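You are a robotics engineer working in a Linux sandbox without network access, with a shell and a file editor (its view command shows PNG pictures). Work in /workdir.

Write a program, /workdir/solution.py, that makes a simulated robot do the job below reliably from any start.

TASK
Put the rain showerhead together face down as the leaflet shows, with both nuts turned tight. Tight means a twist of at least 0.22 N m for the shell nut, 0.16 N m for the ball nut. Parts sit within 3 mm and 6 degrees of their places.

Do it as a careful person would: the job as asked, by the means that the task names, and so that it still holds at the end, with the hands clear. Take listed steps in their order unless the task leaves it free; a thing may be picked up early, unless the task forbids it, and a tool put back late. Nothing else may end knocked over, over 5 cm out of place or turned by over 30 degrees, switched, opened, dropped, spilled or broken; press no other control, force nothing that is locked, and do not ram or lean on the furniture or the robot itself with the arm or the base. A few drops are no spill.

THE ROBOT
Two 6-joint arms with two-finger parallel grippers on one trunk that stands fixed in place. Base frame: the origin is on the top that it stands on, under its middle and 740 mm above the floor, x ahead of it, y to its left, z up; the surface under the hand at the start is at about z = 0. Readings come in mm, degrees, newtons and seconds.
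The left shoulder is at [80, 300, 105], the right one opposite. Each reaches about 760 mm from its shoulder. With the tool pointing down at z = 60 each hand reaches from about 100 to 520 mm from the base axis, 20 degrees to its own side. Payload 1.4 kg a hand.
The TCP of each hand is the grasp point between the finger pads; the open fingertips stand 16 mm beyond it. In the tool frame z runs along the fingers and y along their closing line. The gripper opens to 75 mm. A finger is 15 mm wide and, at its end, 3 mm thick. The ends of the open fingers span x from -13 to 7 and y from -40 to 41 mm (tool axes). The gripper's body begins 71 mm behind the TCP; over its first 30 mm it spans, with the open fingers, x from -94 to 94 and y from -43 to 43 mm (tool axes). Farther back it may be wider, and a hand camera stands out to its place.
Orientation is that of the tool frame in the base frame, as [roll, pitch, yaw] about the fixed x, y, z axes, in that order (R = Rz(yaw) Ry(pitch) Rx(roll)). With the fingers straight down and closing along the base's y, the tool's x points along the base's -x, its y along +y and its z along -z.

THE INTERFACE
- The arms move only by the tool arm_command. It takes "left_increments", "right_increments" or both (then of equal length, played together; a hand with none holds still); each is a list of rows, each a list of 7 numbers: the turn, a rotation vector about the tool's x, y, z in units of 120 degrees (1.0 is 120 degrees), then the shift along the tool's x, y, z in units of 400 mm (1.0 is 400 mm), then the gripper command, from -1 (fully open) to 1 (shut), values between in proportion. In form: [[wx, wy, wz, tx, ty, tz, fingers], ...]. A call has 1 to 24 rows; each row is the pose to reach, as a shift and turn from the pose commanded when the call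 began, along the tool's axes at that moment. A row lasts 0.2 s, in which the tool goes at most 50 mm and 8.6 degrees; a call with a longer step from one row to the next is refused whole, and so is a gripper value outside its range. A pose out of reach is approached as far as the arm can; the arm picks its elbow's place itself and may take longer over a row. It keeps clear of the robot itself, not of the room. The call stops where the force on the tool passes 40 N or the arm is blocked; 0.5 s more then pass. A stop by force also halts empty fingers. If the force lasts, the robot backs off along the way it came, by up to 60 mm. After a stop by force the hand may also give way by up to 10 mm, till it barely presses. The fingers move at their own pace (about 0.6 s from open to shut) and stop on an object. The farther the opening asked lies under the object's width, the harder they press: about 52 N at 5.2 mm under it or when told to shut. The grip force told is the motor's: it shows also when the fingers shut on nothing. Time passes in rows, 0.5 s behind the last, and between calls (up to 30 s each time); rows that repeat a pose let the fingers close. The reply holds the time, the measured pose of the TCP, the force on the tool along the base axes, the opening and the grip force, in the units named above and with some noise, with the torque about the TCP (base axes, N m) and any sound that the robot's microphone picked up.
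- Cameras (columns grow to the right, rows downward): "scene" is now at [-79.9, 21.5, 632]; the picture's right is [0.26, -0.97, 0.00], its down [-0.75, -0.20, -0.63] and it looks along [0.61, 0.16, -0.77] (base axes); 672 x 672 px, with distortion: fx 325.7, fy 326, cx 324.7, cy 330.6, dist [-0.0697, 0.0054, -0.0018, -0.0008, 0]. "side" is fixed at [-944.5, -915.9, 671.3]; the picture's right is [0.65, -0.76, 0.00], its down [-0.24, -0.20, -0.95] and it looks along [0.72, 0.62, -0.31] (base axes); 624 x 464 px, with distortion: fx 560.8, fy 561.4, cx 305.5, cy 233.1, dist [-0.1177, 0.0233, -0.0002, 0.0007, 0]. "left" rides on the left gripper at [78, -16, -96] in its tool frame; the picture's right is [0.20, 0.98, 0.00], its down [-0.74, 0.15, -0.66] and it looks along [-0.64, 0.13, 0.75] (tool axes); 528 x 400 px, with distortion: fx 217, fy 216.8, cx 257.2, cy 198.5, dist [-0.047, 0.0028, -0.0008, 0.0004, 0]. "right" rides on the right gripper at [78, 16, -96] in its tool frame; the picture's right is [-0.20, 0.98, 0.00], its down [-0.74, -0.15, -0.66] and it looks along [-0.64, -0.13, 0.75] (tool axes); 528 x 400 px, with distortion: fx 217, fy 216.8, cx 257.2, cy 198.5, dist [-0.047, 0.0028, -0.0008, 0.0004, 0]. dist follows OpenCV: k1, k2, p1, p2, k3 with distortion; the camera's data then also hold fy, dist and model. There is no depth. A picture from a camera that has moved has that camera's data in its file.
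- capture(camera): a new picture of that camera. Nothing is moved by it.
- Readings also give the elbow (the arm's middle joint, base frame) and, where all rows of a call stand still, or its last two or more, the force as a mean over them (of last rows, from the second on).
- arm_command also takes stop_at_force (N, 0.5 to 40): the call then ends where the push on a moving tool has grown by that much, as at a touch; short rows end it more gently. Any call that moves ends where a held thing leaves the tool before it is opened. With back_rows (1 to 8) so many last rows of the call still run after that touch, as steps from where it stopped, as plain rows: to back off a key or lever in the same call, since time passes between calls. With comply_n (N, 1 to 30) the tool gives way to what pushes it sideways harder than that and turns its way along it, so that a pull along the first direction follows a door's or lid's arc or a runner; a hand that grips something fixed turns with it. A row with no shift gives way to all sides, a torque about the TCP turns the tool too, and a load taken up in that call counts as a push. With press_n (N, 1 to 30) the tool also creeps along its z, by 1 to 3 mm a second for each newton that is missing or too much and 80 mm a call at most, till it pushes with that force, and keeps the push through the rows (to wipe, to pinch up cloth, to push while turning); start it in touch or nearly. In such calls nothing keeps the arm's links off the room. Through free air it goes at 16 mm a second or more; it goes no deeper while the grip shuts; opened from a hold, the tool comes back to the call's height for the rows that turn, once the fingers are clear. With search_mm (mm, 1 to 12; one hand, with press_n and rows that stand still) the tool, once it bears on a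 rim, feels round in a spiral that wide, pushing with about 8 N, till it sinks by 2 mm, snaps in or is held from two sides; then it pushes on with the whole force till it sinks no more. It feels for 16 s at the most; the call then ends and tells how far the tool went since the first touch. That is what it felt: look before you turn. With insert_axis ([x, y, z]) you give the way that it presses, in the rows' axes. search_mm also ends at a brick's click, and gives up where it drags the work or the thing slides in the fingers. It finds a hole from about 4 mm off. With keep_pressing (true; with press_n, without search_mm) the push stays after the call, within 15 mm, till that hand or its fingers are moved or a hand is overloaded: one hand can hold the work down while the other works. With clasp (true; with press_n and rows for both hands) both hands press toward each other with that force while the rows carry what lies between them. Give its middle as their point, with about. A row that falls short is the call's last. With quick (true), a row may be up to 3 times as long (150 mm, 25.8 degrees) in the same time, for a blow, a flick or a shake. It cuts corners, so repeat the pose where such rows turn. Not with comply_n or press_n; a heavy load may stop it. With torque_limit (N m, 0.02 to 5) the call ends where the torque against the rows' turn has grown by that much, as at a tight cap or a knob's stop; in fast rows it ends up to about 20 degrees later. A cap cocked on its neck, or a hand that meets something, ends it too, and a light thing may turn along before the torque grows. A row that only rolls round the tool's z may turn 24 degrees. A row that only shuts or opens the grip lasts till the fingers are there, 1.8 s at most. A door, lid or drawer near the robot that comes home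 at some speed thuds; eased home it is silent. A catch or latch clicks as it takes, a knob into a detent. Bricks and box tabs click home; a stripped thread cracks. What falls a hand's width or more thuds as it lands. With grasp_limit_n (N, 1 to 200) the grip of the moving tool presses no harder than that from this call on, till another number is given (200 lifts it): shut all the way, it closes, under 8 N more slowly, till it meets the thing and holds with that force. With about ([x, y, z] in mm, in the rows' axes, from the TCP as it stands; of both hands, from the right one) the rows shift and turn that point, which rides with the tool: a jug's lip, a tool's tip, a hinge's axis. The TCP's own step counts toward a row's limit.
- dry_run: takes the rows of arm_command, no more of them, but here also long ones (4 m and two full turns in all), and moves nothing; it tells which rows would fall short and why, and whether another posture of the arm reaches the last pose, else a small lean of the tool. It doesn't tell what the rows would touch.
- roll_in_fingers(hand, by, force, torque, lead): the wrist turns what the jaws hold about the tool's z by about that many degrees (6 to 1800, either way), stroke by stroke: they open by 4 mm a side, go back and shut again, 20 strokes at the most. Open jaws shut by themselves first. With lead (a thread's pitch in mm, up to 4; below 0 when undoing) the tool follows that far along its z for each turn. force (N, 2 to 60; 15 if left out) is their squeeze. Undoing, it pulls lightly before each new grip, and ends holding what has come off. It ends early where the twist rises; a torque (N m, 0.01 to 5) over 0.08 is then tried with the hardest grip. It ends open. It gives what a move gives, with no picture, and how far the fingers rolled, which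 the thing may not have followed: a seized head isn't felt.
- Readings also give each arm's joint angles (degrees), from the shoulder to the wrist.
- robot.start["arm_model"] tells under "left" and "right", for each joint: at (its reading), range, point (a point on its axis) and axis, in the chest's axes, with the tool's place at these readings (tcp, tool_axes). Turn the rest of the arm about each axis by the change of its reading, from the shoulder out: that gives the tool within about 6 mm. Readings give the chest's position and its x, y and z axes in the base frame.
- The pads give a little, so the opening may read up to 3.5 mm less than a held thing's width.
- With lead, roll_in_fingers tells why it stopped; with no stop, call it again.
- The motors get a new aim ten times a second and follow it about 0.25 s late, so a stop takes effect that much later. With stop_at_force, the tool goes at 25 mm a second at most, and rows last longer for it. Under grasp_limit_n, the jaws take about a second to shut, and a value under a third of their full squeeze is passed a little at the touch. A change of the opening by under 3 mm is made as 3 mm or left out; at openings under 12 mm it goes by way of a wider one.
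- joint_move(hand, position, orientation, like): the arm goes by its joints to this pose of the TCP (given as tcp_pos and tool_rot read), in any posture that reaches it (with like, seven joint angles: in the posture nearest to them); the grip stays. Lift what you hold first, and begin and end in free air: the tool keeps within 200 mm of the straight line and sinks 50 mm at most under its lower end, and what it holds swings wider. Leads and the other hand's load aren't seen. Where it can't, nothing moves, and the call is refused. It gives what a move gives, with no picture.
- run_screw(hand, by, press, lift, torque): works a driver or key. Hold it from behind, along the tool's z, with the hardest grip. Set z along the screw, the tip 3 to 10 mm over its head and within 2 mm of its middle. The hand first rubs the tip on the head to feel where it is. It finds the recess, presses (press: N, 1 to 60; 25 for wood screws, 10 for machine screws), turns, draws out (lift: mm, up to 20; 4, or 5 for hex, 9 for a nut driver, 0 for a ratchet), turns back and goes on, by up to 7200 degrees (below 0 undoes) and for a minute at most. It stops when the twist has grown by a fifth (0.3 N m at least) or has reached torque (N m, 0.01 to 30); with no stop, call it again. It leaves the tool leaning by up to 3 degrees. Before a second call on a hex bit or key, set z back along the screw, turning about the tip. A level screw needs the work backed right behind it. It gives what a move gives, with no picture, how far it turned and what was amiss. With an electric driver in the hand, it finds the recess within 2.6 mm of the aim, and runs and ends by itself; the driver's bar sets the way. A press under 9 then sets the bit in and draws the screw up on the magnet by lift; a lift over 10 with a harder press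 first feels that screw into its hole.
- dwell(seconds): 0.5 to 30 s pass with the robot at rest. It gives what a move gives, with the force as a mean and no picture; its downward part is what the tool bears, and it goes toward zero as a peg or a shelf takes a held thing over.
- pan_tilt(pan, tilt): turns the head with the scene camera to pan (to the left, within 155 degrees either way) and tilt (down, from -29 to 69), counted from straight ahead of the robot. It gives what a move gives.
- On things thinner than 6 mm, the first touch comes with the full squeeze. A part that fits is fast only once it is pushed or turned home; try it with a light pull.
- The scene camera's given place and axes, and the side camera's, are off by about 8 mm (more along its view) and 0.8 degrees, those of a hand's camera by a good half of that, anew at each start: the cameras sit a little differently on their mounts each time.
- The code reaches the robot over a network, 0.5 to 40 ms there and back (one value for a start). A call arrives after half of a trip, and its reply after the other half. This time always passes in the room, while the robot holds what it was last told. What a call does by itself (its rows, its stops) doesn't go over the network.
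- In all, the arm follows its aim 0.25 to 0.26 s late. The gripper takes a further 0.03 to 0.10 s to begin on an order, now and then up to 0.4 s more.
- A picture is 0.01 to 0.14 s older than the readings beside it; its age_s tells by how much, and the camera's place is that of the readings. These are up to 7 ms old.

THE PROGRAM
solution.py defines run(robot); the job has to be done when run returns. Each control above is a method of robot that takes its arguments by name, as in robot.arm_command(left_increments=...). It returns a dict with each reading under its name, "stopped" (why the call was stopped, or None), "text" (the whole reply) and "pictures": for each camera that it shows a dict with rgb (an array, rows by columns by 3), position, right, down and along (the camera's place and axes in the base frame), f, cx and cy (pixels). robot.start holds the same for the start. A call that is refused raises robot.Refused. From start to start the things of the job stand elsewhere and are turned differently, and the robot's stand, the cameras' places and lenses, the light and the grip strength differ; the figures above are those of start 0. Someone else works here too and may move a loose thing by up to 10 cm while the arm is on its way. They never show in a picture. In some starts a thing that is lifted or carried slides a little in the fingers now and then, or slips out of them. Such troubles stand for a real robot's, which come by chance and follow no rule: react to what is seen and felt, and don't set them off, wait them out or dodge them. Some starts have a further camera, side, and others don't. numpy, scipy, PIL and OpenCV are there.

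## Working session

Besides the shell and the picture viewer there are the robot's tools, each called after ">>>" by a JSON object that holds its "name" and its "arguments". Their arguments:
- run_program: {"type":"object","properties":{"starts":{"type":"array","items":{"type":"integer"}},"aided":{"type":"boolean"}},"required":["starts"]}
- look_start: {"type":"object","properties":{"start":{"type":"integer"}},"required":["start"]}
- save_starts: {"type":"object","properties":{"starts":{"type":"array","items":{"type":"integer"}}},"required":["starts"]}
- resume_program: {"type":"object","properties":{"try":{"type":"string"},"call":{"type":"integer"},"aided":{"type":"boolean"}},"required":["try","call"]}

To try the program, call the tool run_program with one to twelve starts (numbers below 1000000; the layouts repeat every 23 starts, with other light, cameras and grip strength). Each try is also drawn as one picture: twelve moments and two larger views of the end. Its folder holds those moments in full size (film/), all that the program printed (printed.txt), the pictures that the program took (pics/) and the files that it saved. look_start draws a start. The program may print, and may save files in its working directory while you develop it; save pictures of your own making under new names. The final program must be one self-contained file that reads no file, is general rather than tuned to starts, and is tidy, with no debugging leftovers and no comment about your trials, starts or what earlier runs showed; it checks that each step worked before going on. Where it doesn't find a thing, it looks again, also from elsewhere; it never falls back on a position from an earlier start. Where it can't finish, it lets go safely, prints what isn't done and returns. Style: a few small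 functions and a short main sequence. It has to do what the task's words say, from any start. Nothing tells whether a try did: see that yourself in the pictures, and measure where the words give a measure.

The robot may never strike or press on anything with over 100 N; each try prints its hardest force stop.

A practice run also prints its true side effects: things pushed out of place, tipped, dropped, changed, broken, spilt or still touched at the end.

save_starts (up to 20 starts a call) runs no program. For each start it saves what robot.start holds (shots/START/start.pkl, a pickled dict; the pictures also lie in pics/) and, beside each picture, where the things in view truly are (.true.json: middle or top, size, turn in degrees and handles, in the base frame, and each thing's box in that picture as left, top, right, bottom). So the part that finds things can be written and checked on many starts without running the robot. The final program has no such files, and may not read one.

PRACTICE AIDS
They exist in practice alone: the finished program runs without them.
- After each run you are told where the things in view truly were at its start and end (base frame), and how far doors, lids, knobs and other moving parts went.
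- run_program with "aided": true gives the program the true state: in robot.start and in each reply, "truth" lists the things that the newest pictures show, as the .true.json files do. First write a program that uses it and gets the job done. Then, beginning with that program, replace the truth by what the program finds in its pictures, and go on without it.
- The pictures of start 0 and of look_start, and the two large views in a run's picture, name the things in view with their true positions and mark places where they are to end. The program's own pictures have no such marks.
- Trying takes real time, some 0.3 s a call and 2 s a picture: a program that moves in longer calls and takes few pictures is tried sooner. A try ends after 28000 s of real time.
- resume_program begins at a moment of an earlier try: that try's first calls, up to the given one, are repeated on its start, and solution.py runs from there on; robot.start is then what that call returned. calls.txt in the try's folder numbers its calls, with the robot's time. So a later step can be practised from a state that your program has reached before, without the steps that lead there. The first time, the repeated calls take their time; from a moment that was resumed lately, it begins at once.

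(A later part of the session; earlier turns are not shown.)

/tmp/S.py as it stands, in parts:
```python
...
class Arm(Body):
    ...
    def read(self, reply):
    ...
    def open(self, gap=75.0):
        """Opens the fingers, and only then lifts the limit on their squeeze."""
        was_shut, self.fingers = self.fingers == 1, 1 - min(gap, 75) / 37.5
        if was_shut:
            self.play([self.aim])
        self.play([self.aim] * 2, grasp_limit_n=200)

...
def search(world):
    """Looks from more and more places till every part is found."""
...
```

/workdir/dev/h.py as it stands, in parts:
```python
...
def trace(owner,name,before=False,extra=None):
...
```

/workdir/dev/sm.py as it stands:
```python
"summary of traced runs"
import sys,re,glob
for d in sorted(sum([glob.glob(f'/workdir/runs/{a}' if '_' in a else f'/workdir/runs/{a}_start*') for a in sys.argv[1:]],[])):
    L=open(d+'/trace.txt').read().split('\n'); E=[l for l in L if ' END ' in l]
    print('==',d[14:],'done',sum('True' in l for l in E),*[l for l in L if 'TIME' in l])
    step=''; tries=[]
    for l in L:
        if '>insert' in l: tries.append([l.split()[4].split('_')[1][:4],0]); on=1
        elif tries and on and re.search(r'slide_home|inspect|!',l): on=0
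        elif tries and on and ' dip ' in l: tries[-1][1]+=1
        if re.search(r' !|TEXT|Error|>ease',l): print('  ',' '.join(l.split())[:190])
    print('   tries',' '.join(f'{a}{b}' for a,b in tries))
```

>>> {"name": "run_program", "arguments": {"starts": [64,42,26,65,66,67,68,69,70,71,72], "aided": true}}

```text
start 64: the program ran to its end; ended at 1308 s after 1054 calls; force stops 0; side effects: none; picture: runs/052_start64/film.png
truly, at the start (base frame, mm): face plate middle [297.0, 252.0, 38.0], turned 179.0 degrees; nozzle pad middle [429.0, -8.0, 10.0], turned -165.0 degrees; nozzle pad middle [247.0, 20.0, 10.0], turned 160.0 degrees; nozzle pad middle [536.0, -122.0, 10.0], turned 158.0 degrees; nozzle pad middle [420.0, -115.0, 10.0], turned 47.0 degrees; nozzle pad middle [461.0, 116.0, 10.0], turned -28.0 degrees; nozzle pad middle [346.0, 7.0, 10.0], turned 79.0 degrees; jet ring middle [386.0, 439.0, 4.0], turned -130.0 degrees; spreader disc middle [117.0, 486.0, 7.0], turned -136.0 degrees; stem seal middle [442.0, 325.0, 4.0], turned -74.0 degrees; back shell middle [440.0, 711.0, 17.0], turned -2.0 degrees; flow limiter middle [539.0, 317.0, 6.0], turned -93.0 degrees; ball seat middle [75.0, 160.0, 5.0], turned -150.0 degrees; ball joint middle [277.0, 461.0, 20.0], turned 157.0 degrees; inlet strainer middle [119.0, 616.0, 8.0], turned -132.0 degrees; shell nut middle [386.0, 565.0, 5.0], turned -9.0 degrees
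truly, at the end (base frame, mm): face plate middle [232.0, 6.0, 38.0], turned -52.0 degrees; nozzle pad middle [250.0, 52.0, 13.0], turned 69.0 degrees; nozzle pad middle [280.0, 12.0, 13.0], turned 8.0 degrees; nozzle pad middle [202.0, 46.0, 13.0], turned 128.0 degrees; nozzle pad middle [213.0, -40.0, 13.0], turned -112.0 degrees; nozzle pad middle [184.0, -1.0, 13.0], turned -173.0 degrees; nozzle pad middle [262.0, -32.0, 13.0], turned -52.0 degrees; jet ring middle [232.0, 7.0, 7.0], turned -42.0 degrees; spreader disc middle [231.0, 6.0, 19.0], turned -112.0 degrees; stem seal middle [232.0, 6.0, 30.0], turned 33.0 degrees; back shell middle [232.0, 6.0, 31.0], turned 64.0 degrees; flow limiter middle [231.0, 6.0, 74.0], turned 99.0 degrees; ball joint middle [232.0, 6.0, 101.0], turned -49.0 degrees; inlet strainer middle [231.0, 7.0, 121.0], turned 84.0 degrees; shell nut middle [232.0, 6.0, 54.0], turned 51.0 degrees; ball nut middle [232.0, 6.0, 83.0], turned 39.0 degrees

start 42: the program ran to its end; ended at 1300 s after 1054 calls; force stops 0; side effects: none; picture: runs/052_start42/film.png
truly, at the start (base frame, mm): face plate middle [536.0, 242.0, 38.0], turned 54.0 degrees; nozzle pad middle [438.0, 357.0, 10.0], turned 43.0 degrees; nozzle pad middle [391.0, 175.0, 10.0], turned -131.0 degrees; nozzle pad middle [149.0, -79.0, 10.0], turned -75.0 degrees; nozzle pad middle [342.0, 105.0, 10.0], turned -18.0 degrees; nozzle pad middle [78.0, 155.0, 10.0], turned -87.0 degrees; nozzle pad middle [391.0, -211.0, 10.0], turned -15.0 degrees; jet ring middle [473.0, 101.0, 4.0], turned -58.0 degrees; spreader disc middle [224.0, 473.0, 7.0], turned 141.0 degrees; stem seal middle [404.0, 19.0, 4.0], turned -9.0 degrees; back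 shell middle [740.0, 480.0, 17.0], turned -79.0 degrees; flow limiter middle [371.0, -77.0, 6.0], turned -68.0 degrees; ball seat middle [275.0, -27.0, 5.0], turned 80.0 degrees; ball joint middle [604.0, 118.0, 20.0], turned 39.0 degrees; inlet strainer middle [386.0, 319.0, 8.0], turned -6.0 degrees; shell nut middle [689.0, 328.0, 5.0], turned 68.0 degrees
truly, at the end (base frame, mm): face plate middle [228.0, 14.0, 38.0], turned 171.0 degrees; nozzle pad middle [180.0, 21.0, 13.0], turned 170.0 degrees; nozzle pad middle [246.0, -33.0, 13.0], turned -67.0 degrees; nozzle pad middle [260.0, 52.0, 13.0], turned 50.0 degrees; nozzle pad middle [209.0, 60.0, 13.0], turned 112.0 degrees; nozzle pad middle [277.0, 5.0, 13.0], turned -9.0 degrees; nozzle pad middle [197.0, -24.0, 13.0], turned -130.0 degrees; jet ring middle [228.0, 14.0, 7.0], turned 73.0 degrees; spreader disc middle [227.0, 13.0, 19.0], turned -129.0 degrees; stem seal middle [228.0, 13.0, 30.0], turned 153.0 degrees; back shell middle [227.0, 13.0, 31.0], turned 15.0 degrees; flow limiter middle [227.0, 14.0, 74.0], turned -159.0 degrees; ball seat middle [227.0, 14.0, 81.0], turned -38.0 degrees; ball joint middle [228.0, 14.0, 101.0], turned -118.0 degrees; inlet strainer middle [228.0, 15.0, 121.0], turned -89.0 degrees; shell nut middle [228.0, 14.0, 54.0], turned 172.0 degrees

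start 26: the program ran to its end; ended at 1468 s after 1202 calls; force stops 0; side effects: none; picture: runs/052_start26/film.png
truly, at the start (base frame, mm): face plate middle [383.0, 180.0, 38.0], turned -92.0 degrees; nozzle pad middle [259.0, 297.0, 10.0], turned 100.0 degrees; nozzle pad middle [170.0, 25.0, 10.0], turned -38.0 degrees; nozzle pad middle [360.0, -222.0, 10.0], turned 145.0 degrees; nozzle pad middle [541.0, 176.0, 10.0], turned -175.0 degrees; nozzle pad middle [454.0, -299.0, 10.0], turned 104.0 degrees; nozzle pad middle [262.0, -225.0, 10.0], turned 87.0 degrees; jet ring middle [321.0, -64.0, 4.0], turned 130.0 degrees; spreader disc middle [369.0, 459.0, 7.0], turned -7.0 degrees; stem seal middle [151.0, -158.0, 4.0], turned 122.0 degrees; back shell middle [551.0, 643.0, 17.0], turned 61.0 degrees; flow limiter middle [536.0, -149.0, 6.0], turned 8.0 degrees; ball seat middle [235.0, -109.0, 5.0], turned -10.0 degrees; ball joint middle [611.0, 242.0, 20.0], turned -147.0 degrees; inlet strainer middle [300.0, 656.0, 8.0], turned 28.0 degrees; shell nut middle [562.0, 402.0, 5.0], turned -127.0 degrees
truly, at the end (base frame, mm): face plate middle [225.0, 8.0, 38.0], turned 37.0 degrees; nozzle pad middle [180.0, 27.0, 13.0], turned 156.0 degrees; nozzle pad middle [186.0, -22.0, 13.0], turned -143.0 degrees; nozzle pad middle [265.0, 38.0, 13.0], turned 38.0 degrees; nozzle pad middle [271.0, -12.0, 13.0], turned -24.0 degrees; nozzle pad middle [231.0, -41.0, 13.0], turned -84.0 degrees; jet ring middle [226.0, 8.0, 7.0], turned -52.0 degrees; spreader disc middle [226.0, 8.0, 19.0], turned 97.0 degrees; stem seal middle [226.0, 8.0, 30.0], turned -43.0 degrees; back shell middle [225.0, 8.0, 31.0], turned 141.0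 degrees; flow limiter middle [225.0, 8.0, 74.0], turned 56.0 degrees; ball seat middle [225.0, 8.0, 81.0], turned -150.0 degrees; ball joint middle [226.0, 8.0, 101.0], turned 36.0 degrees; inlet strainer middle [226.0, 9.0, 121.0], turned -92.0 degrees; shell nut middle [225.0, 8.0, 54.0], turned -34.0 degrees; ball nut middle [225.0, 8.0, 83.0], turned 37.0 degrees
flow limiter: the right arm stopped: stopped in row 11 (right hand): the held thing left the tool; the commanded pose is now the measured one

start 65: the program ran to its end; ended at 1338 s after 1102 calls; force stops 0; side effects: none; picture: runs/052_start65/film.png
truly, at the start (base frame, mm): face plate middle [536.0, 242.0, 38.0], turned 54.0 degrees; nozzle pad middle [438.0, 357.0, 10.0], turned 43.0 degrees; nozzle pad middle [391.0, 175.0, 10.0], turned -131.0 degrees; nozzle pad middle [149.0, -79.0, 10.0], turned -75.0 degrees; nozzle pad middle [342.0, 105.0, 10.0], turned -18.0 degrees; nozzle pad middle [78.0, 155.0, 10.0], turned -87.0 degrees; nozzle pad middle [391.0, -211.0, 10.0], turned -15.0 degrees; jet ring middle [473.0, 101.0, 4.0], turned -58.0 degrees; spreader disc middle [224.0, 473.0, 7.0], turned 141.0 degrees; stem seal middle [404.0, 19.0, 4.0], turned -9.0 degrees; back shell middle [740.0, 480.0, 17.0], turned -79.0 degrees; flow limiter middle [371.0, -77.0, 6.0], turned -68.0 degrees; ball seat middle [275.0, -27.0, 5.0], turned 80.0 degrees; ball joint middle [604.0, 118.0, 20.0], turned 39.0 degrees; inlet strainer middle [386.0, 319.0, 8.0], turned -6.0 degrees; shell nut middle [689.0, 328.0, 5.0], turned 68.0 degrees
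truly, at the end (base frame, mm): face plate middle [226.0, 19.0, 38.0], turned 172.0 degrees; nozzle pad middle [176.0, 27.0, 13.0], turned 172.0 degrees; nozzle pad middle [245.0, -27.0, 13.0], turned -68.0 degrees; nozzle pad middle [256.0, 60.0, 13.0], turned 53.0 degrees; nozzle pad middle [208.0, 65.0, 13.0], turned 112.0 degrees; nozzle pad middle [276.0, 12.0, 13.0], turned -8.0 degrees; nozzle pad middle [197.0, -19.0, 13.0], turned -127.0 degrees; jet ring middle [226.0, 19.0, 7.0], turned 75.0 degrees; spreader disc middle [226.0, 19.0, 19.0], turned -128.0 degrees; stem seal middle [226.0, 19.0, 30.0], turned 149.0 degrees; back shell middle [225.0, 19.0, 31.0], turned 13.0 degrees; flow limiter middle [227.0, 19.0, 74.0], turned -156.0 degrees; ball seat middle [226.0, 19.0, 81.0], turned -35.0 degrees; ball joint middle [227.0, 20.0, 101.0], turned -118.0 degrees; inlet strainer middle [227.0, 20.0, 121.0], turned -67.0 degrees; shell nut middle [226.0, 19.0, 54.0], turned 170.0 degrees
jet ring: the ball seat is not where it was

start 66: the program ran to its end; ended at 1340 s after 1115 calls; force stops 0; side effects: none; picture: runs/052_start66/film.png
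truly, at the start (base frame, mm): face plate middle [396.0, 236.0, 38.0], turned -103.0 degrees; nozzle pad middle [570.0, 252.0, 10.0], turned -79.0 degrees; nozzle pad middle [190.0, 170.0, 10.0], turned 128.0 degrees; nozzle pad middle [388.0, -236.0, 10.0], turned -119.0 degrees; nozzle pad middle [152.0, -233.0, 10.0], turned 82.0 degrees; nozzle pad middle [328.0, -29.0, 10.0], turned 176.0 degrees; nozzle pad middle [444.0, 86.0, 10.0], turned 150.0 degrees; jet ring middle [113.0, 58.0, 4.0], turned -98.0 degrees; spreader disc middle [404.0, 443.0, 7.0], turned 174.0 degrees; stem seal middle [235.0, -72.0, 4.0], turned 115.0 degrees; back shell middle [329.0, 729.0, 17.0], turned -120.0 degrees; flow limiter middle [515.0, 93.0, 6.0], turned 49.0 degrees; ball seat middle [587.0, -37.0, 5.0], turned -95.0 degrees; ball joint middle [469.0, 606.0, 20.0], turned 71.0 degrees; inlet strainer middle [538.0, 542.0, 8.0], turned 87.0 degrees; shell nut middle [577.0, 385.0, 5.0], turned -18.0 degrees
truly, at the end (base frame, mm): face plate middle [238.0, 6.0, 38.0], turned 21.0 degrees; nozzle pad middle [200.0, 38.0, 13.0], turned 141.0 degrees; nozzle pad middle [276.0, -26.0, 13.0], turned -40.0 degrees; nozzle pad middle [246.0, 55.0, 13.0], turned 80.0 degrees; nozzle pad middle [191.0, -11.0, 13.0], turned -159.0 degrees; nozzle pad middle [284.0, 24.0, 13.0], turned 21.0 degrees; nozzle pad middle [230.0, -43.0, 13.0], turned -100.0 degrees; jet ring middle [238.0, 6.0, 7.0], turned 109.0 degrees; spreader disc middle [238.0, 6.0, 19.0], turned -99.0 degrees; stem seal middle [238.0, 7.0, 30.0], turned -34.0 degrees; back shell middle [238.0, 7.0, 31.0], turned -63.0 degrees; flow limiter middle [238.0, 6.0, 74.0], turned -103.0 degrees; ball seat middle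 [238.0, 6.0, 81.0], turned -178.0 degrees; ball joint middle [238.0, 6.0, 101.0], turned -135.0 degrees; inlet strainer middle [238.0, 6.0, 121.0], turned -14.0 degrees; shell nut middle [238.0, 6.0, 54.0], turned 70.0 degrees
spreader disc: the left arm stopped: stopped in row 11 (left hand): the held thing left the tool; the commanded pose is now the measured one

start 67: the program ran to its end; ended at 1487 s after 1214 calls; force stops 0; side effects: none; picture: runs/052_start67/film.png
truly, at the start (base frame, mm): face plate middle [464.0, 213.0, 38.0], turned -134.0 degrees; nozzle pad middle [275.0, 6.0, 10.0], turned -15.0 degrees; nozzle pad middle [325.0, 320.0, 10.0], turned 148.0 degrees; nozzle pad middle [167.0, 43.0, 10.0], turned -96.0 degrees; nozzle pad middle [544.0, 90.0, 10.0], turned -12.0 degrees; nozzle pad middle [278.0, -283.0, 10.0], turned -30.0 degrees; nozzle pad middle [246.0, -101.0, 10.0], turned 61.0 degrees; jet ring middle [269.0, 230.0, 4.0], turned 31.0 degrees; spreader disc middle [372.0, 502.0, 7.0], turned -31.0 degrees; stem seal middle [132.0, -66.0, 4.0], turned 5.0 degrees; back shell middle [808.0, 344.0, 17.0], turned -10.0 degrees; flow limiter middle [43.0, 95.0, 6.0], turned 128.0 degrees; ball seat middle [349.0, -82.0, 5.0], turned -147.0 degrees; ball joint middle [641.0, 496.0, 20.0], turned -157.0 degrees; inlet strainer middle [540.0, 704.0, 8.0], turned 156.0 degrees; shell nut middle [430.0, 6.0, 5.0], turned -134.0 degrees
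truly, at the end (base frame, mm): face plate middle [233.0, 15.0, 38.0], turned -12.0 degrees; nozzle pad middle [267.0, 52.0, 13.0], turned 46.0 degrees; nozzle pad middle [200.0, -22.0, 13.0], turned -132.0 degrees; nozzle pad middle [281.0, 4.0, 13.0], turned -13.0 degrees; nozzle pad middle [218.0, 62.0, 13.0], turned 108.0 degrees; nozzle pad middle [185.0, 26.0, 13.0], turned 168.0 degrees; nozzle pad middle [248.0, -31.0, 13.0], turned -72.0 degrees; jet ring middle [233.0, 16.0, 7.0], turned 162.0 degrees; spreader disc middle [234.0, 15.0, 19.0], turned 47.0 degrees; stem seal middle [233.0, 16.0, 30.0], turned 172.0 degrees; back shell middle [233.0, 16.0, 31.0], turned 100.0 degrees; flow limiter middle [233.0, 15.0, 74.0], turned -22.0 degrees; ball seat middle [233.0, 15.0, 81.0], turned 136.0 degrees; ball joint middle [233.0, 15.0, 101.0], turned 32.0 degrees; inlet strainer middle [233.0, 15.0, 121.0], turned 63.0 degrees; shell nut middle [233.0, 15.0, 54.0], turned 4.0 degrees

start 68: the program ran to its end; ended at 1258 s after 1118 calls; force stops 0; side effects: none; picture: runs/052_start68/film.png
truly, at the start (base frame, mm): face plate middle [389.0, -8.0, 38.0], turned 153.0 degrees; nozzle pad middle [236.0, 89.0, 10.0], turned 91.0 degrees; nozzle pad middle [158.0, -217.0, 10.0], turned -7.0 degrees; nozzle pad middle [247.0, -338.0, 10.0], turned -101.0 degrees; nozzle pad middle [278.0, -162.0, 10.0], turned -9.0 degrees; nozzle pad middle [195.0, 22.0, 10.0], turned 92.0 degrees; nozzle pad middle [497.0, -262.0, 10.0], turned -9.0 degrees; jet ring middle [207.0, -67.0, 4.0], turned 91.0 degrees; spreader disc middle [359.0, 216.0, 7.0], turned -20.0 degrees; stem seal middle [335.0, -475.0, 4.0], turned -179.0 degrees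; back shell middle [437.0, 425.0, 17.0], turned 3.0 degrees; flow limiter middle [492.0, -337.0, 6.0], turned 41.0 degrees; ball seat middle [504.0, -386.0, 5.0], turned 80.0 degrees; ball joint middle [524.0, 231.0, 20.0], turned -175.0 degrees; inlet strainer middle [591.0, 177.0, 8.0], turned -168.0 degrees; shell nut middle [542.0, 130.0, 5.0], turned -84.0 degrees
truly, at the end (base frame, mm): face plate middle [228.0, 16.0, 38.0], turned -51.0 degrees; nozzle pad middle [260.0, -23.0, 13.0], turned -51.0 degrees; nozzle pad middle [277.0, 25.0, 13.0], turned 9.0 degrees; nozzle pad middle [246.0, 63.0, 13.0], turned 70.0 degrees; nozzle pad middle [180.0, 8.0, 13.0], turned -169.0 degrees; nozzle pad middle [197.0, 54.0, 13.0], turned 129.0 degrees; nozzle pad middle [211.0, -31.0, 13.0], turned -111.0 degrees; jet ring middle [228.0, 16.0, 7.0], turned -77.0 degrees; spreader disc middle [229.0, 16.0, 19.0], turned 130.0 degrees; stem seal middle [228.0, 17.0, 30.0], turned 91.0 degrees; back shell middle [228.0, 16.0, 31.0], turned 94.0 degrees; flow limiter middle [228.0, 16.0, 74.0], turned 11.0 degrees; ball seat middle [228.0, 15.0, 81.0], turned 47.0 degrees; ball joint middle [228.0, 15.0, 101.0], turned 11.0 degrees; inlet strainer middle [228.0, 15.0, 121.0], turned 150.0 degrees; shell nut middle [228.0, 16.0, 54.0], turned 39.0 degrees
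nozzle pad: the nozzle pad is not where it was

start 69: the program ran to its end; ended at 1229 s after 1021 calls; force stops 0; side effects: none; picture: runs/052_start69/film.png
truly, at the start (base frame, mm): face plate middle [323.0, 190.0, 38.0], turned -17.0 degrees; nozzle pad middle [359.0, 17.0, 10.0], turned -28.0 degrees; nozzle pad middle [315.0, -261.0, 10.0], turned -72.0 degrees; nozzle pad middle [401.0, -191.0, 10.0], turned 173.0 degrees; nozzle pad middle [211.0, -181.0, 10.0], turned -58.0 degrees; nozzle pad middle [508.0, -92.0, 10.0], turned 169.0 degrees; nozzle pad middle [224.0, 28.0, 10.0], turned -143.0 degrees; jet ring middle [471.0, 76.0, 4.0], turned -144.0 degrees; spreader disc middle [208.0, 426.0, 7.0], turned -156.0 degrees; stem seal middle [196.0, -78.0, 4.0], turned 14.0 degrees; back shell middle [317.0, 733.0, 17.0], turned 1.0 degrees; flow limiter middle [490.0, -3.0, 6.0], turned -94.0 degrees; ball seat middle [551.0, -188.0, 5.0], turned 93.0 degrees; ball joint middle [471.0, 449.0, 20.0], turned 122.0 degrees; inlet strainer middle [286.0, 608.0, 8.0], turned -172.0 degrees; shell nut middle [524.0, 317.0, 5.0], turned -86.0 degrees
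truly, at the end (base frame, mm): face plate middle [227.0, 3.0, 38.0], turned 123.0 degrees; nozzle pad middle [201.0, 45.0, 13.0], turned 123.0 degrees; nozzle pad middle [250.0, 48.0, 13.0], turned 64.0 degrees; nozzle pad middle [179.0, 1.0, 13.0], turned -177.0 degrees; nozzle pad middle [277.0, 5.0, 13.0], turned 2.0 degrees; nozzle pad middle [255.0, -39.0, 13.0], turned -58.0 degrees; jet ring middle [227.0, 3.0, 7.0], turned -2.0 degrees; spreader disc middle [228.0, 4.0, 19.0], turned -117.0 degrees; stem seal middle [228.0, 4.0, 30.0], turned -167.0 degrees; back shell middle [227.0, 3.0, 31.0], turned 51.0 degrees; flow limiter middle [227.0, 3.0, 74.0], turned -178.0 degrees; ball seat middle [227.0, 3.0, 81.0], turned 31.0 degrees; ball joint middle [228.0, 3.0, 101.0], turned -86.0 degrees; inlet strainer middle [227.0, 3.0, 121.0], turned 58.0 degrees; shell nut middle [227.0, 3.0, 54.0], turned 13.0 degrees; ball nut middle [227.0, 3.0, 83.0], turned -51.0 degrees

start 70: the program ran to its end; ended at 1315 s after 1071 calls; force stops 0; side effects: none; picture: runs/052_start70/film.png
truly, at the start (base frame, mm): face plate middle [368.0, 69.0, 38.0], turned -60.0 degrees; nozzle pad middle [301.0, -132.0, 10.0], turned -76.0 degrees; nozzle pad middle [158.0, 47.0, 10.0], turned 119.0 degrees; nozzle pad middle [194.0, -121.0, 10.0], turned 92.0 degrees; nozzle pad middle [537.0, -209.0, 10.0], turned -102.0 degrees; nozzle pad middle [416.0, -200.0, 10.0], turned 145.0 degrees; nozzle pad middle [398.0, -322.0, 10.0], turned -143.0 degrees; jet ring middle [525.0, 80.0, 4.0], turned -48.0 degrees; spreader disc middle [354.0, 293.0, 7.0], turned -109.0 degrees; stem seal middle [510.0, -59.0, 4.0], turned 15.0 degrees; back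 shell middle [582.0, 466.0, 17.0], turned 133.0 degrees; flow limiter middle [314.0, -330.0, 6.0], turned -12.0 degrees; ball seat middle [504.0, -271.0, 5.0], turned 93.0 degrees; ball joint middle [511.0, 149.0, 20.0], turned -79.0 degrees; inlet strainer middle [238.0, 405.0, 8.0], turned -73.0 degrees; shell nut middle [574.0, 294.0, 5.0], turned 38.0 degrees
truly, at the end (base frame, mm): face plate middle [237.0, 5.0, 38.0], turned 93.0 degrees; nozzle pad middle [240.0, -44.0, 13.0], turned -86.0 degrees; nozzle pad middle [281.0, -16.0, 13.0], turned -28.0 degrees; nozzle pad middle [196.0, -21.0, 13.0], turned -147.0 degrees; jet ring middle [236.0, 6.0, 7.0], turned 84.0 degrees; spreader disc middle [237.0, 6.0, 19.0], turned 33.0 degrees; stem seal middle [237.0, 6.0, 30.0], turned -132.0 degrees; back shell middle [237.0, 5.0, 31.0], turned -133.0 degrees; ball seat middle [237.0, 5.0, 81.0], turned 62.0 degrees; ball joint middle [236.0, 5.0, 101.0], turned 129.0 degrees; inlet strainer middle [236.0, 5.0, 121.0], turned -170.0 degrees; shell nut middle [237.0, 5.0, 54.0], turned 139.0 degrees; ball nut middle [237.0, 5.0, 83.0], turned 38.0 degrees
nozzle pad: the nozzle pad has turned in the fingers

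start 71: the program ran to its end; ended at 1386 s after 1116 calls; force stops 0; side effects: none; picture: runs/052_start71/film.png
truly, at the start (base frame, mm): face plate middle [421.0, -174.0, 38.0], turned -58.0 degrees; nozzle pad middle [394.0, -339.0, 10.0], turned -171.0 degrees; nozzle pad middle [218.0, -267.0, 10.0], turned -56.0 degrees; nozzle pad middle [348.0, -641.0, 10.0], turned 177.0 degrees; nozzle pad middle [448.0, -426.0, 10.0], turned -6.0 degrees; nozzle pad middle [643.0, -585.0, 10.0], turned 163.0 degrees; nozzle pad middle [479.0, -548.0, 10.0], turned -82.0 degrees; jet ring middle [282.0, -498.0, 4.0], turned -83.0 degrees; spreader disc middle [186.0, 81.0, 7.0], turned -148.0 degrees; stem seal middle [580.0, -326.0, 4.0], turned -156.0 degrees; back shell middle [408.0, 136.0, 17.0], turned 178.0 degrees; flow limiter middle [215.0, -405.0, 6.0], turned 3.0 degrees; ball seat middle [550.0, -451.0, 5.0], turned 145.0 degrees; ball joint middle [185.0, -144.0, 20.0], turned 115.0 degrees; inlet strainer middle [439.0, -1.0, 8.0], turned 158.0 degrees; shell nut middle [511.0, 11.0, 5.0], turned 8.0 degrees
truly, at the end (base frame, mm): face plate middle [230.0, 12.0, 38.0], turned 157.0 degrees; nozzle pad middle [224.0, 62.0, 13.0], turned 96.0 degrees; nozzle pad middle [184.0, 31.0, 13.0], turned 156.0 degrees; nozzle pad middle [270.0, 42.0, 13.0], turned 36.0 degrees; nozzle pad middle [236.0, -36.0, 13.0], turned -84.0 degrees; nozzle pad middle [191.0, -17.0, 13.0], turned -143.0 degrees; nozzle pad middle [275.0, -7.0, 13.0], turned -23.0 degrees; jet ring middle [230.0, 12.0, 7.0], turned -165.0 degrees; spreader disc middle [230.0, 12.0, 19.0], turned 37.0 degrees; stem seal middle [230.0, 13.0, 30.0], turned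 90.0 degrees; back shell middle [229.0, 12.0, 31.0], turned -46.0 degrees; ball seat middle [231.0, 12.0, 81.0], turned 128.0 degrees; ball joint middle [231.0, 12.0, 101.0], turned 32.0 degrees; inlet strainer middle [230.0, 12.0, 121.0], turned 172.0 degrees; shell nut middle [230.0, 12.0, 54.0], turned 139.0 degrees; ball nut middle [230.0, 12.0, 83.0], turned -169.0 degrees
jet ring: the jet ring has turned in the fingers
jet ring: the jet ring does not sit right

start 72: the program ran to its end; ended at 1242 s after 997 calls; force stops 0; side effects: none; picture: runs/052_start72/film.png
truly, at the start (base frame, mm): face plate middle [383.0, 180.0, 38.0], turned -92.0 degrees; nozzle pad middle [259.0, 297.0, 10.0], turned 100.0 degrees; nozzle pad middle [170.0, 25.0, 10.0], turned -38.0 degrees; nozzle pad middle [360.0, -222.0, 10.0], turned 145.0 degrees; nozzle pad middle [541.0, 176.0, 10.0], turned -175.0 degrees; nozzle pad middle [454.0, -299.0, 10.0], turned 104.0 degrees; nozzle pad middle [262.0, -225.0, 10.0], turned 87.0 degrees; jet ring middle [321.0, -64.0, 4.0], turned 130.0 degrees; spreader disc middle [369.0, 459.0, 7.0], turned -7.0 degrees; stem seal middle [151.0, -158.0, 4.0], turned 122.0 degrees; back shell middle [551.0, 643.0, 17.0], turned 61.0 degrees; flow limiter middle [536.0, -149.0, 6.0], turned 8.0 degrees; ball seat middle [235.0, -109.0, 5.0], turned -10.0 degrees; ball joint middle [611.0, 242.0, 20.0], turned -147.0 degrees; inlet strainer middle [300.0, 656.0, 8.0], turned 28.0 degrees; shell nut middle [562.0, 402.0, 5.0], turned -127.0 degrees
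truly, at the end (base frame, mm): face plate middle [234.0, 6.0, 38.0], turned 45.0 degrees; nozzle pad middle [187.0, 19.0, 13.0], turned 165.0 degrees; nozzle pad middle [199.0, -29.0, 13.0], turned -135.0 degrees; nozzle pad middle [269.0, 42.0, 13.0], turned 46.0 degrees; nozzle pad middle [282.0, -8.0, 13.0], turned -15.0 degrees; nozzle pad middle [221.0, 54.0, 13.0], turned 106.0 degrees; nozzle pad middle [247.0, -41.0, 13.0], turned -75.0 degrees; jet ring middle [233.0, 6.0, 7.0], turned -48.0 degrees; spreader disc middle [234.0, 6.0, 19.0], turned 105.0 degrees; stem seal middle [233.0, 7.0, 30.0], turned -35.0 degrees; back shell middle [233.0, 6.0, 31.0], turned 149.0 degrees; flow limiter middle [233.0, 7.0, 74.0], turned -60.0 degrees; ball seat middle [234.0, 7.0, 81.0], turned -154.0 degrees; ball joint middle [234.0, 7.0, 101.0], turned 52.0 degrees; inlet strainer middle [235.0, 7.0, 121.0], turned -100.0 degrees; shell nut middle [234.0, 6.0, 54.0], turned -27.0 degrees
```

```bash
cd /workdir/dev; cp -r ../src ../bak/src_052; python sm.py 052 | head -80
```

```text
== 052_start26 done 16 1202 1467 TIME real 2189.84 cpu 91.18
   821 966 TEXT stopped in row 11 (right hand): the held thing left the tool; the commanded pose is now the measured one
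   822 967 !travel Trouble('the right arm stopped: stopped in row 11 (right hand): the held thing left the tool; the commanded pose is now the measured one')
   tries ring1 pad1 pad1 pad1 pad1 pad1 pad1 disc1 seal1 shel1 nut1 limi1 seat1 join1 nut1 stra1
== 052_start42 done 16 1054 1299 TIME real 2193.23 cpu 71.80
   tries ring1 pad1 pad1 pad1 pad1 pad1 pad1 disc1 seal1 shel1 nut1 limi1 seat1 join1 nut1 stra1
== 052_start64 done 16 1054 1306 TIME real 2088.17 cpu 74.99
   tries ring2 pad1 pad1 pad1 pad1 pad1 pad1 disc1 seal1 shel1 nut1 limi1 seat1 join1 nut1 stra1
== 052_start65 done 16 1102 1336 TIME real 2213.46 cpu 74.87
   67 75 !take_hold Trouble('the ball seat is not where it was')
   tries ring1 pad1 pad2 pad1 pad1 pad1 pad1 disc1 seal1 shel1 nut1 limi1 seat1 join1 nut1 stra1
== 052_start66 done 16 1115 1338 TIME real 2120.36 cpu 113.78
   498 473 TEXT stopped in row 11 (left hand): the held thing left the tool; the commanded pose is now the measured one
   499 474 !travel Trouble('the left arm stopped: stopped in row 11 (left hand): the held thing left the tool; the commanded pose is now the measured one')
   tries ring2 pad1 pad1 pad1 pad1 pad1 pad1 disc1 seal1 shel1 nut1 limi1 seat1 join1 nut1 stra1
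== 052_start67 done 16 1214 1486 TIME real 2264.42 cpu 80.61
   tries ring1 pad1 pad1 pad1 pad1 pad1 pad1 disc1 seal1 shel2 nut1 limi1 seat1 join1 nut1 stra1
== 052_start68 done 16 1118 1256 TIME real 2105.73 cpu 73.55
   390 351 !take_hold Trouble('the nozzle pad is not where it was')
   tries ring1 pad1 pad1 pad1 pad1 pad1 pad1 disc1 seal1 shel1 nut1 limi1 seat1 join1 nut1 stra2
== 052_start69 done 16 1021 1228 TIME real 2041.80 cpu 70.04
   tries ring2 pad1 pad1 pad1 pad1 pad1 pad1 disc1 seal1 shel1 nut1 limi1 seat1 join1 nut1 stra1
== 052_start70 done 16 1071 1314 TIME real 2162.24 cpu 73.47
   366 381 !insert Trouble('the nozzle pad has turned in the fingers')
   tries ring1 pad1 pad1 pad1 pad1 pad1 pad1 pad1 disc1 seal1 shel1 nut1 limi1 seat1 join1 nut1 stra1
== 052_start71 done 16 1116 1384 TIME real 2247.04 cpu 77.04
   135 157 !insert Trouble('the jet ring has turned in the fingers')
   195 224 !fit Trouble('the jet ring does not sit right')
   tries ring2 ring1 pad1 pad1 pad1 pad1 pad1 pad1 disc1 seal1 shel1 nut1 limi1 seat2 join2 nut1 stra1
== 052_start72 done 16  997 1240 TIME real 2071.21 cpu 72.50
   tries ring1 pad1 pad1 pad1 pad1 pad1 pad1 disc1 seal1 shel1 nut1 limi1 seat2 join1 nut1 stra1
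```

View /workdir/runs/052_start70/film.png

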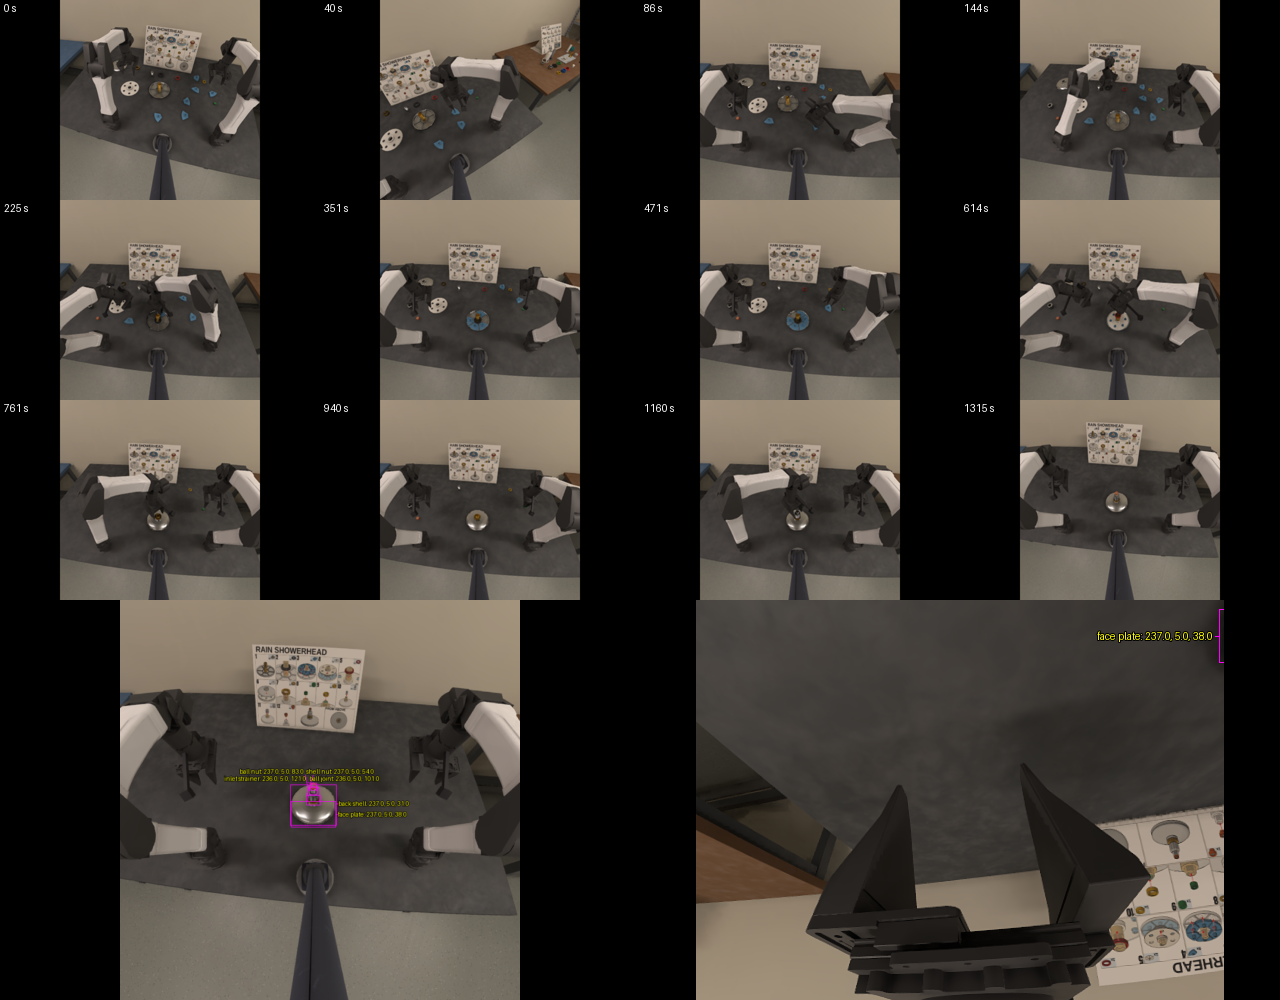

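```bash
cd /workdir/dev && python - <<'E'
import glob,re
for d in sorted(glob.glob('/workdir/runs/052_start*')):
    L=open(d+'/trace.txt').read().split('\n'); out=[]; 
    for l in L:
        if '>screw' in l: out.append([])
        if ' wring ' in l: out[-1].append((float(re.search(r'= (-?[\d.]+)',l).group(1)),re.search(r'plate .* y(-?\d+)',l).group(1) if 'TRUE' in l else '?'))
    print(d[-7:],*[f"n{len(o)} maxfree {max(v for v,_ in o[:-3]):.2f} last {[v for v,_ in o[-3:]]} plate yaw {[y for _,y in o[-4:]]} |" for o in out])
E
grep -l "held thing left" ../runs/04[4-8]*/trace.txt ../runs/052*/trace.txt; ./T 052_26 808 860 220; ./T 052_66 490 520 200
```

```text
start26 n23 maxfree 0.00 last [-0.02, 0.41, 0.39] plate yaw ['-132', '-132', '-143', '153'] | n18 maxfree -0.16 last [-0.03, 0.38, 0.32] plate yaw ['153', '153', '107', '37'] |
start42 n23 maxfree -0.03 last [-0.09, 0.36, 0.36] plate yaw ['-1', '-1', '-12', '-76'] | n18 maxfree -0.03 last [0.02, 0.41, 0.41] plate yaw ['?', '?', '?', '?'] |
start64 n23 maxfree -0.02 last [-0.04, 0.36, 0.36] plate yaw ['129', '129', '118', '53'] | n18 maxfree -0.05 last [0.08, 0.44, 0.3] plate yaw ['?', '?', '?', '?'] |
start65 n23 maxfree -0.00 last [-0.07, 0.35, 0.38] plate yaw ['0', '0', '-9', '-73'] | n18 maxfree -0.03 last [0.04, 0.49, 0.4] plate yaw ['?', '?', '?', '?'] |
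start66 n23 maxfree 0.05 last [0.01, 0.38, 0.42] plate yaw ['-154', '-154', '-165', '131'] | n18 maxfree -0.00 last [0.03, 0.46, 0.43] plate yaw ['?', '?', '?', '?'] |
start67 n23 maxfree 0.03 last [-0.04, 0.52, 0.5] plate yaw ['176', '176', '162', '98'] | n18 maxfree -0.01 last [0.14, 0.4, 0.44] plate yaw ['?', '?', '?', '?'] |
start68 n23 maxfree -0.04 last [-0.11, 0.35, 0.4] plate yaw ['135', '135', '123', '60'] | n18 maxfree -0.03 last [0.02, 0.41, 0.4] plate yaw ['?', '?', '?', '?'] |
start69 n23 maxfree -0.04 last [-0.08, 0.34, 0.39] plate yaw ['-54', '-54', '-58', '-122'] | n18 maxfree -0.05 last [0.04, 0.46, 0.49] plate yaw ['?', '?', '?', '?'] |
start70 n23 maxfree -0.02 last [-0.08, 0.39, 0.4] plate yaw ['-84', '-84', '-97', '-162'] | n18 maxfree 0.02 last [0.08, 0.44, 0.37] plate yaw ['?', '?', '?', '?'] |
start71 n23 maxfree -0.04 last [-0.11, 0.34, 0.32] plate yaw ['-17', '-17', '-30', '-95'] | n18 maxfree -0.12 last [-0.01, 0.41, 0.4] plate yaw ['?', '?', '?', '?'] |
start72 n23 maxfree -0.02 last [-0.08, 0.35, 0.35] plate yaw ['-133', '-133', '-148', '154'] | n18 maxfree -0.06 last [0.03, 0.38, 0.37] plate yaw ['?', '?', '?', '?'] |
../runs/044_start13/trace.txt
../runs/045_start8/trace.txt
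../runs/046_start22/trace.txt
../runs/046_start3/trace.txt
../runs/047_start26/trace.txt
../runs/047_start45/trace.txt
../runs/048_start42/trace.txt
../runs/048_start51/trace.txt
../runs/052_start26/trace.txt
../runs/052_start66/trace.txt
 808 944 look R fllimi:0.70/0
 811 948 dip R [533.5 -146.3 22.2] [1.2 0. 16. ] = 2.55 [1] [2.7 -1. -0.8] [-6.1 -2.6 -0.4] 
 812 950 dip R [533.5 -146.3 22.2] [1.2 0. 16. ] = 2.66 [1] [2.8 -1. -0.8] [-1.5 -0.6 0.1] 
 813 952 dip R [533.5 -146.3 22.2] [1.2 0. 16. ] = 2.69 [1] [2.8 -0.9 -0.9] [0.1 -0.1 1.3] 
 814 953 dip R [533.5 -146.3 22.2] [1.2 0. 16. ] = 2.72 [1] [2.8 -0.4 -0.8] [2.1 1.2 1.6] 
 815 955 dip R [533.5 -146.3 22.2] [1.2 0. 16. ] = 2.70 [1] [2.8 -0.5 -0.8] [0.8 -0.1 1.7] 
 816 957 shut R 15 [1] 16.80 12.90
 816 957 take_hold = R [18]
 818 958 load 0.60/2/61 0.63/1/61 0.67/0/61 [-0.6 0. -0.8 0.7 2.4 -0. ]
 821 966 TEXT stopped in row 11 (right hand): the held thing left the tool; the commanded pose is now the measured one
 822 967 !travel Trouble('the right arm stopped: stopped in row 11 (right hand): the held thing left the tool; the commanded pose is now the measured one')
 822 967 >recover . flow_limiter
 829 974 travel R [249.3 -316.6 140. ] [3] [-0.1 1.3 1.9]
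 831 974 look S bashel:0.72/6
 833 974 look S baseat:0.77/2
 833 974 FOUND flow limiter: est [264.3 -103.2 5.6] tilt 0.0 true [262 -106 6] y65 t180
 833 974 >search .
 833 974 >fit flow_limiter flow_limiter
 833 974 >examine flow_limiter [0. 0. 1.]
 834 974 choose_grasp flow_limiter (15,25,0,35,42) . = (20.04,-16.07,0,R) [1]
 836 980 travel R [264.1 -103.1 55.1] [2] [-0.2 0.4 1.9]
 837 980 look R baseat:0.93/9 faplat:0.50/5
 837 980 choose_grasp flow_limiter (15,25,0,35,42) . = (52.98,58.93,15,R) [0]
 838 984 travel R [262.5 -105.7 54.6] [1] [-0.1 -0.3 0.9]
 839 984 look R baseat:0.93/5
 839 984 LIES flow limiter: est [265. -102.9 5.6] tilt 180.0 true [262 -106 6] y65 t180 t180d0:38 t0d0:18 t90d60:11 t90d70:10 t90d-20:4 t90d30:2
 839 984 >move flow_limiter .
 839 984 choose_grasp flow_limiter (15,25,0,35,42) . = (178.00,49.40,47,R) [0]
 839 984 >take_hold flow_limiter (178.00,49.40,47,R)
 840 990 travel R [259. -109.6 49.9] [1] [-0.9 0.4 0.2]
 842 991 look R baseat:0.92/7 faplat:0.76/1 bajoin:0.68/2
 842 991 look R fllimi:0.78/5
 844 993 look R fllimi:0.57/3
 846 996 dip R [259. -110.4 16.7] [0. 0. 12.] = 0.84 [1] [0.7 0.3 0.3] [-1.4 -1.8 1.9] 
 847 998 shut R 15 [1] 16.80 13.70
 847 998 take_hold = R [8]
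 849 1000 load 0.69/3/31 [1.3 -0.9 0. 1.4 0. 0.2]
 849 1000 >set_down R [361.1 -153.1 0. ]
 851 1006 travel R [368.1 -158.4 44.3] [2] [-2. 0.4 -0.9]
 852 1006 load 0.86/8/35 [1. -1. 0. 1.7 2. -0. ]
 854 1010 dip R [368.2 -158.5 18.1] [0.2 0.4 7.6] 2 = 2.01 [1] [2.5 1.2 0.3] [-6.3 -1.9 4.1] flow limiter: est [362.9 -152.5 12. ] tilt 104.3 true [363 -156 10] y9 t109
 857 1013 >examine flow_limiter [-0.8 0.5 -0.2]
 857 1013 choose_grasp flow_limiter (15,25,0,35,42) . = (9.07,25.96,15,R) [0]
 858 1016 travel R [360.1 -153.8 54.1] [1] [-1.1 -0.1 -0.2]
 859 1016 look R
 859 1016 choose_grasp flow_limiter (15,25,0,35,42) . = (19.82,-64.04,15,R) [0]
 860 1020 travel R [361.4 -149.9 55.2] [1] [-0.1 0.3 -0.5]

 490 462 look L instra:0.85/4 shnut:0.96/1
 490 462 look L spdisc:0.94/0
 492 464 look L spdisc:0.95/1/c0.8
 493 466 dip L [401.8 445. 22. ] [1.2 0. 16. ] = 0.98 [1] [0.9 1. 0.5] [-1.9 -1.4 0.9] 
 494 468 shut L 30 [1] 38.70 28.60
 494 468 take_hold = L [9]
 496 469 load 0.96/1/294 [-0.9 -0.3 -0. 0.3 0.3 -0. ]
 498 473 TEXT stopped in row 11 (left hand): the held thing left the tool; the commanded pose is now the measured one
 499 474 !travel Trouble('the left arm stopped: stopped in row 11 (left hand): the held thing left the tool; the commanded pose is now the measured one')
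 499 474 >recover . spreader_disc
 504 479 travel L [249.3 316.6 140. ] [2] [-3. 3.2 -1.6]
 506 479 look S faplat:0.65/1
 508 479 look S stseal:0.82/0 fllimi:0.86/0 baseat:0.77/3 shnut:0.84/0
 510 479 look S fllimi:0.90/2 baseat:0.74/0 shnut:0.92/1
 512 479 look S stseal:0.83/1 fllimi:0.90/0 baseat:0.74/2
 512 479 >search .
 514 479 look S stseal:0.82/0 fllimi:0.90/0 baseat:0.78/3 shnut:0.85/0
 516 479 look S fllimi:0.93/1 baseat:0.69/0 shnut:0.91/1
 518 479 look S stseal:0.85/1 fllimi:0.90/0 baseat:0.64/3
 520 518 travel L [233.2 400. 150. ] [2] [-0. 0.9 0.1]
```

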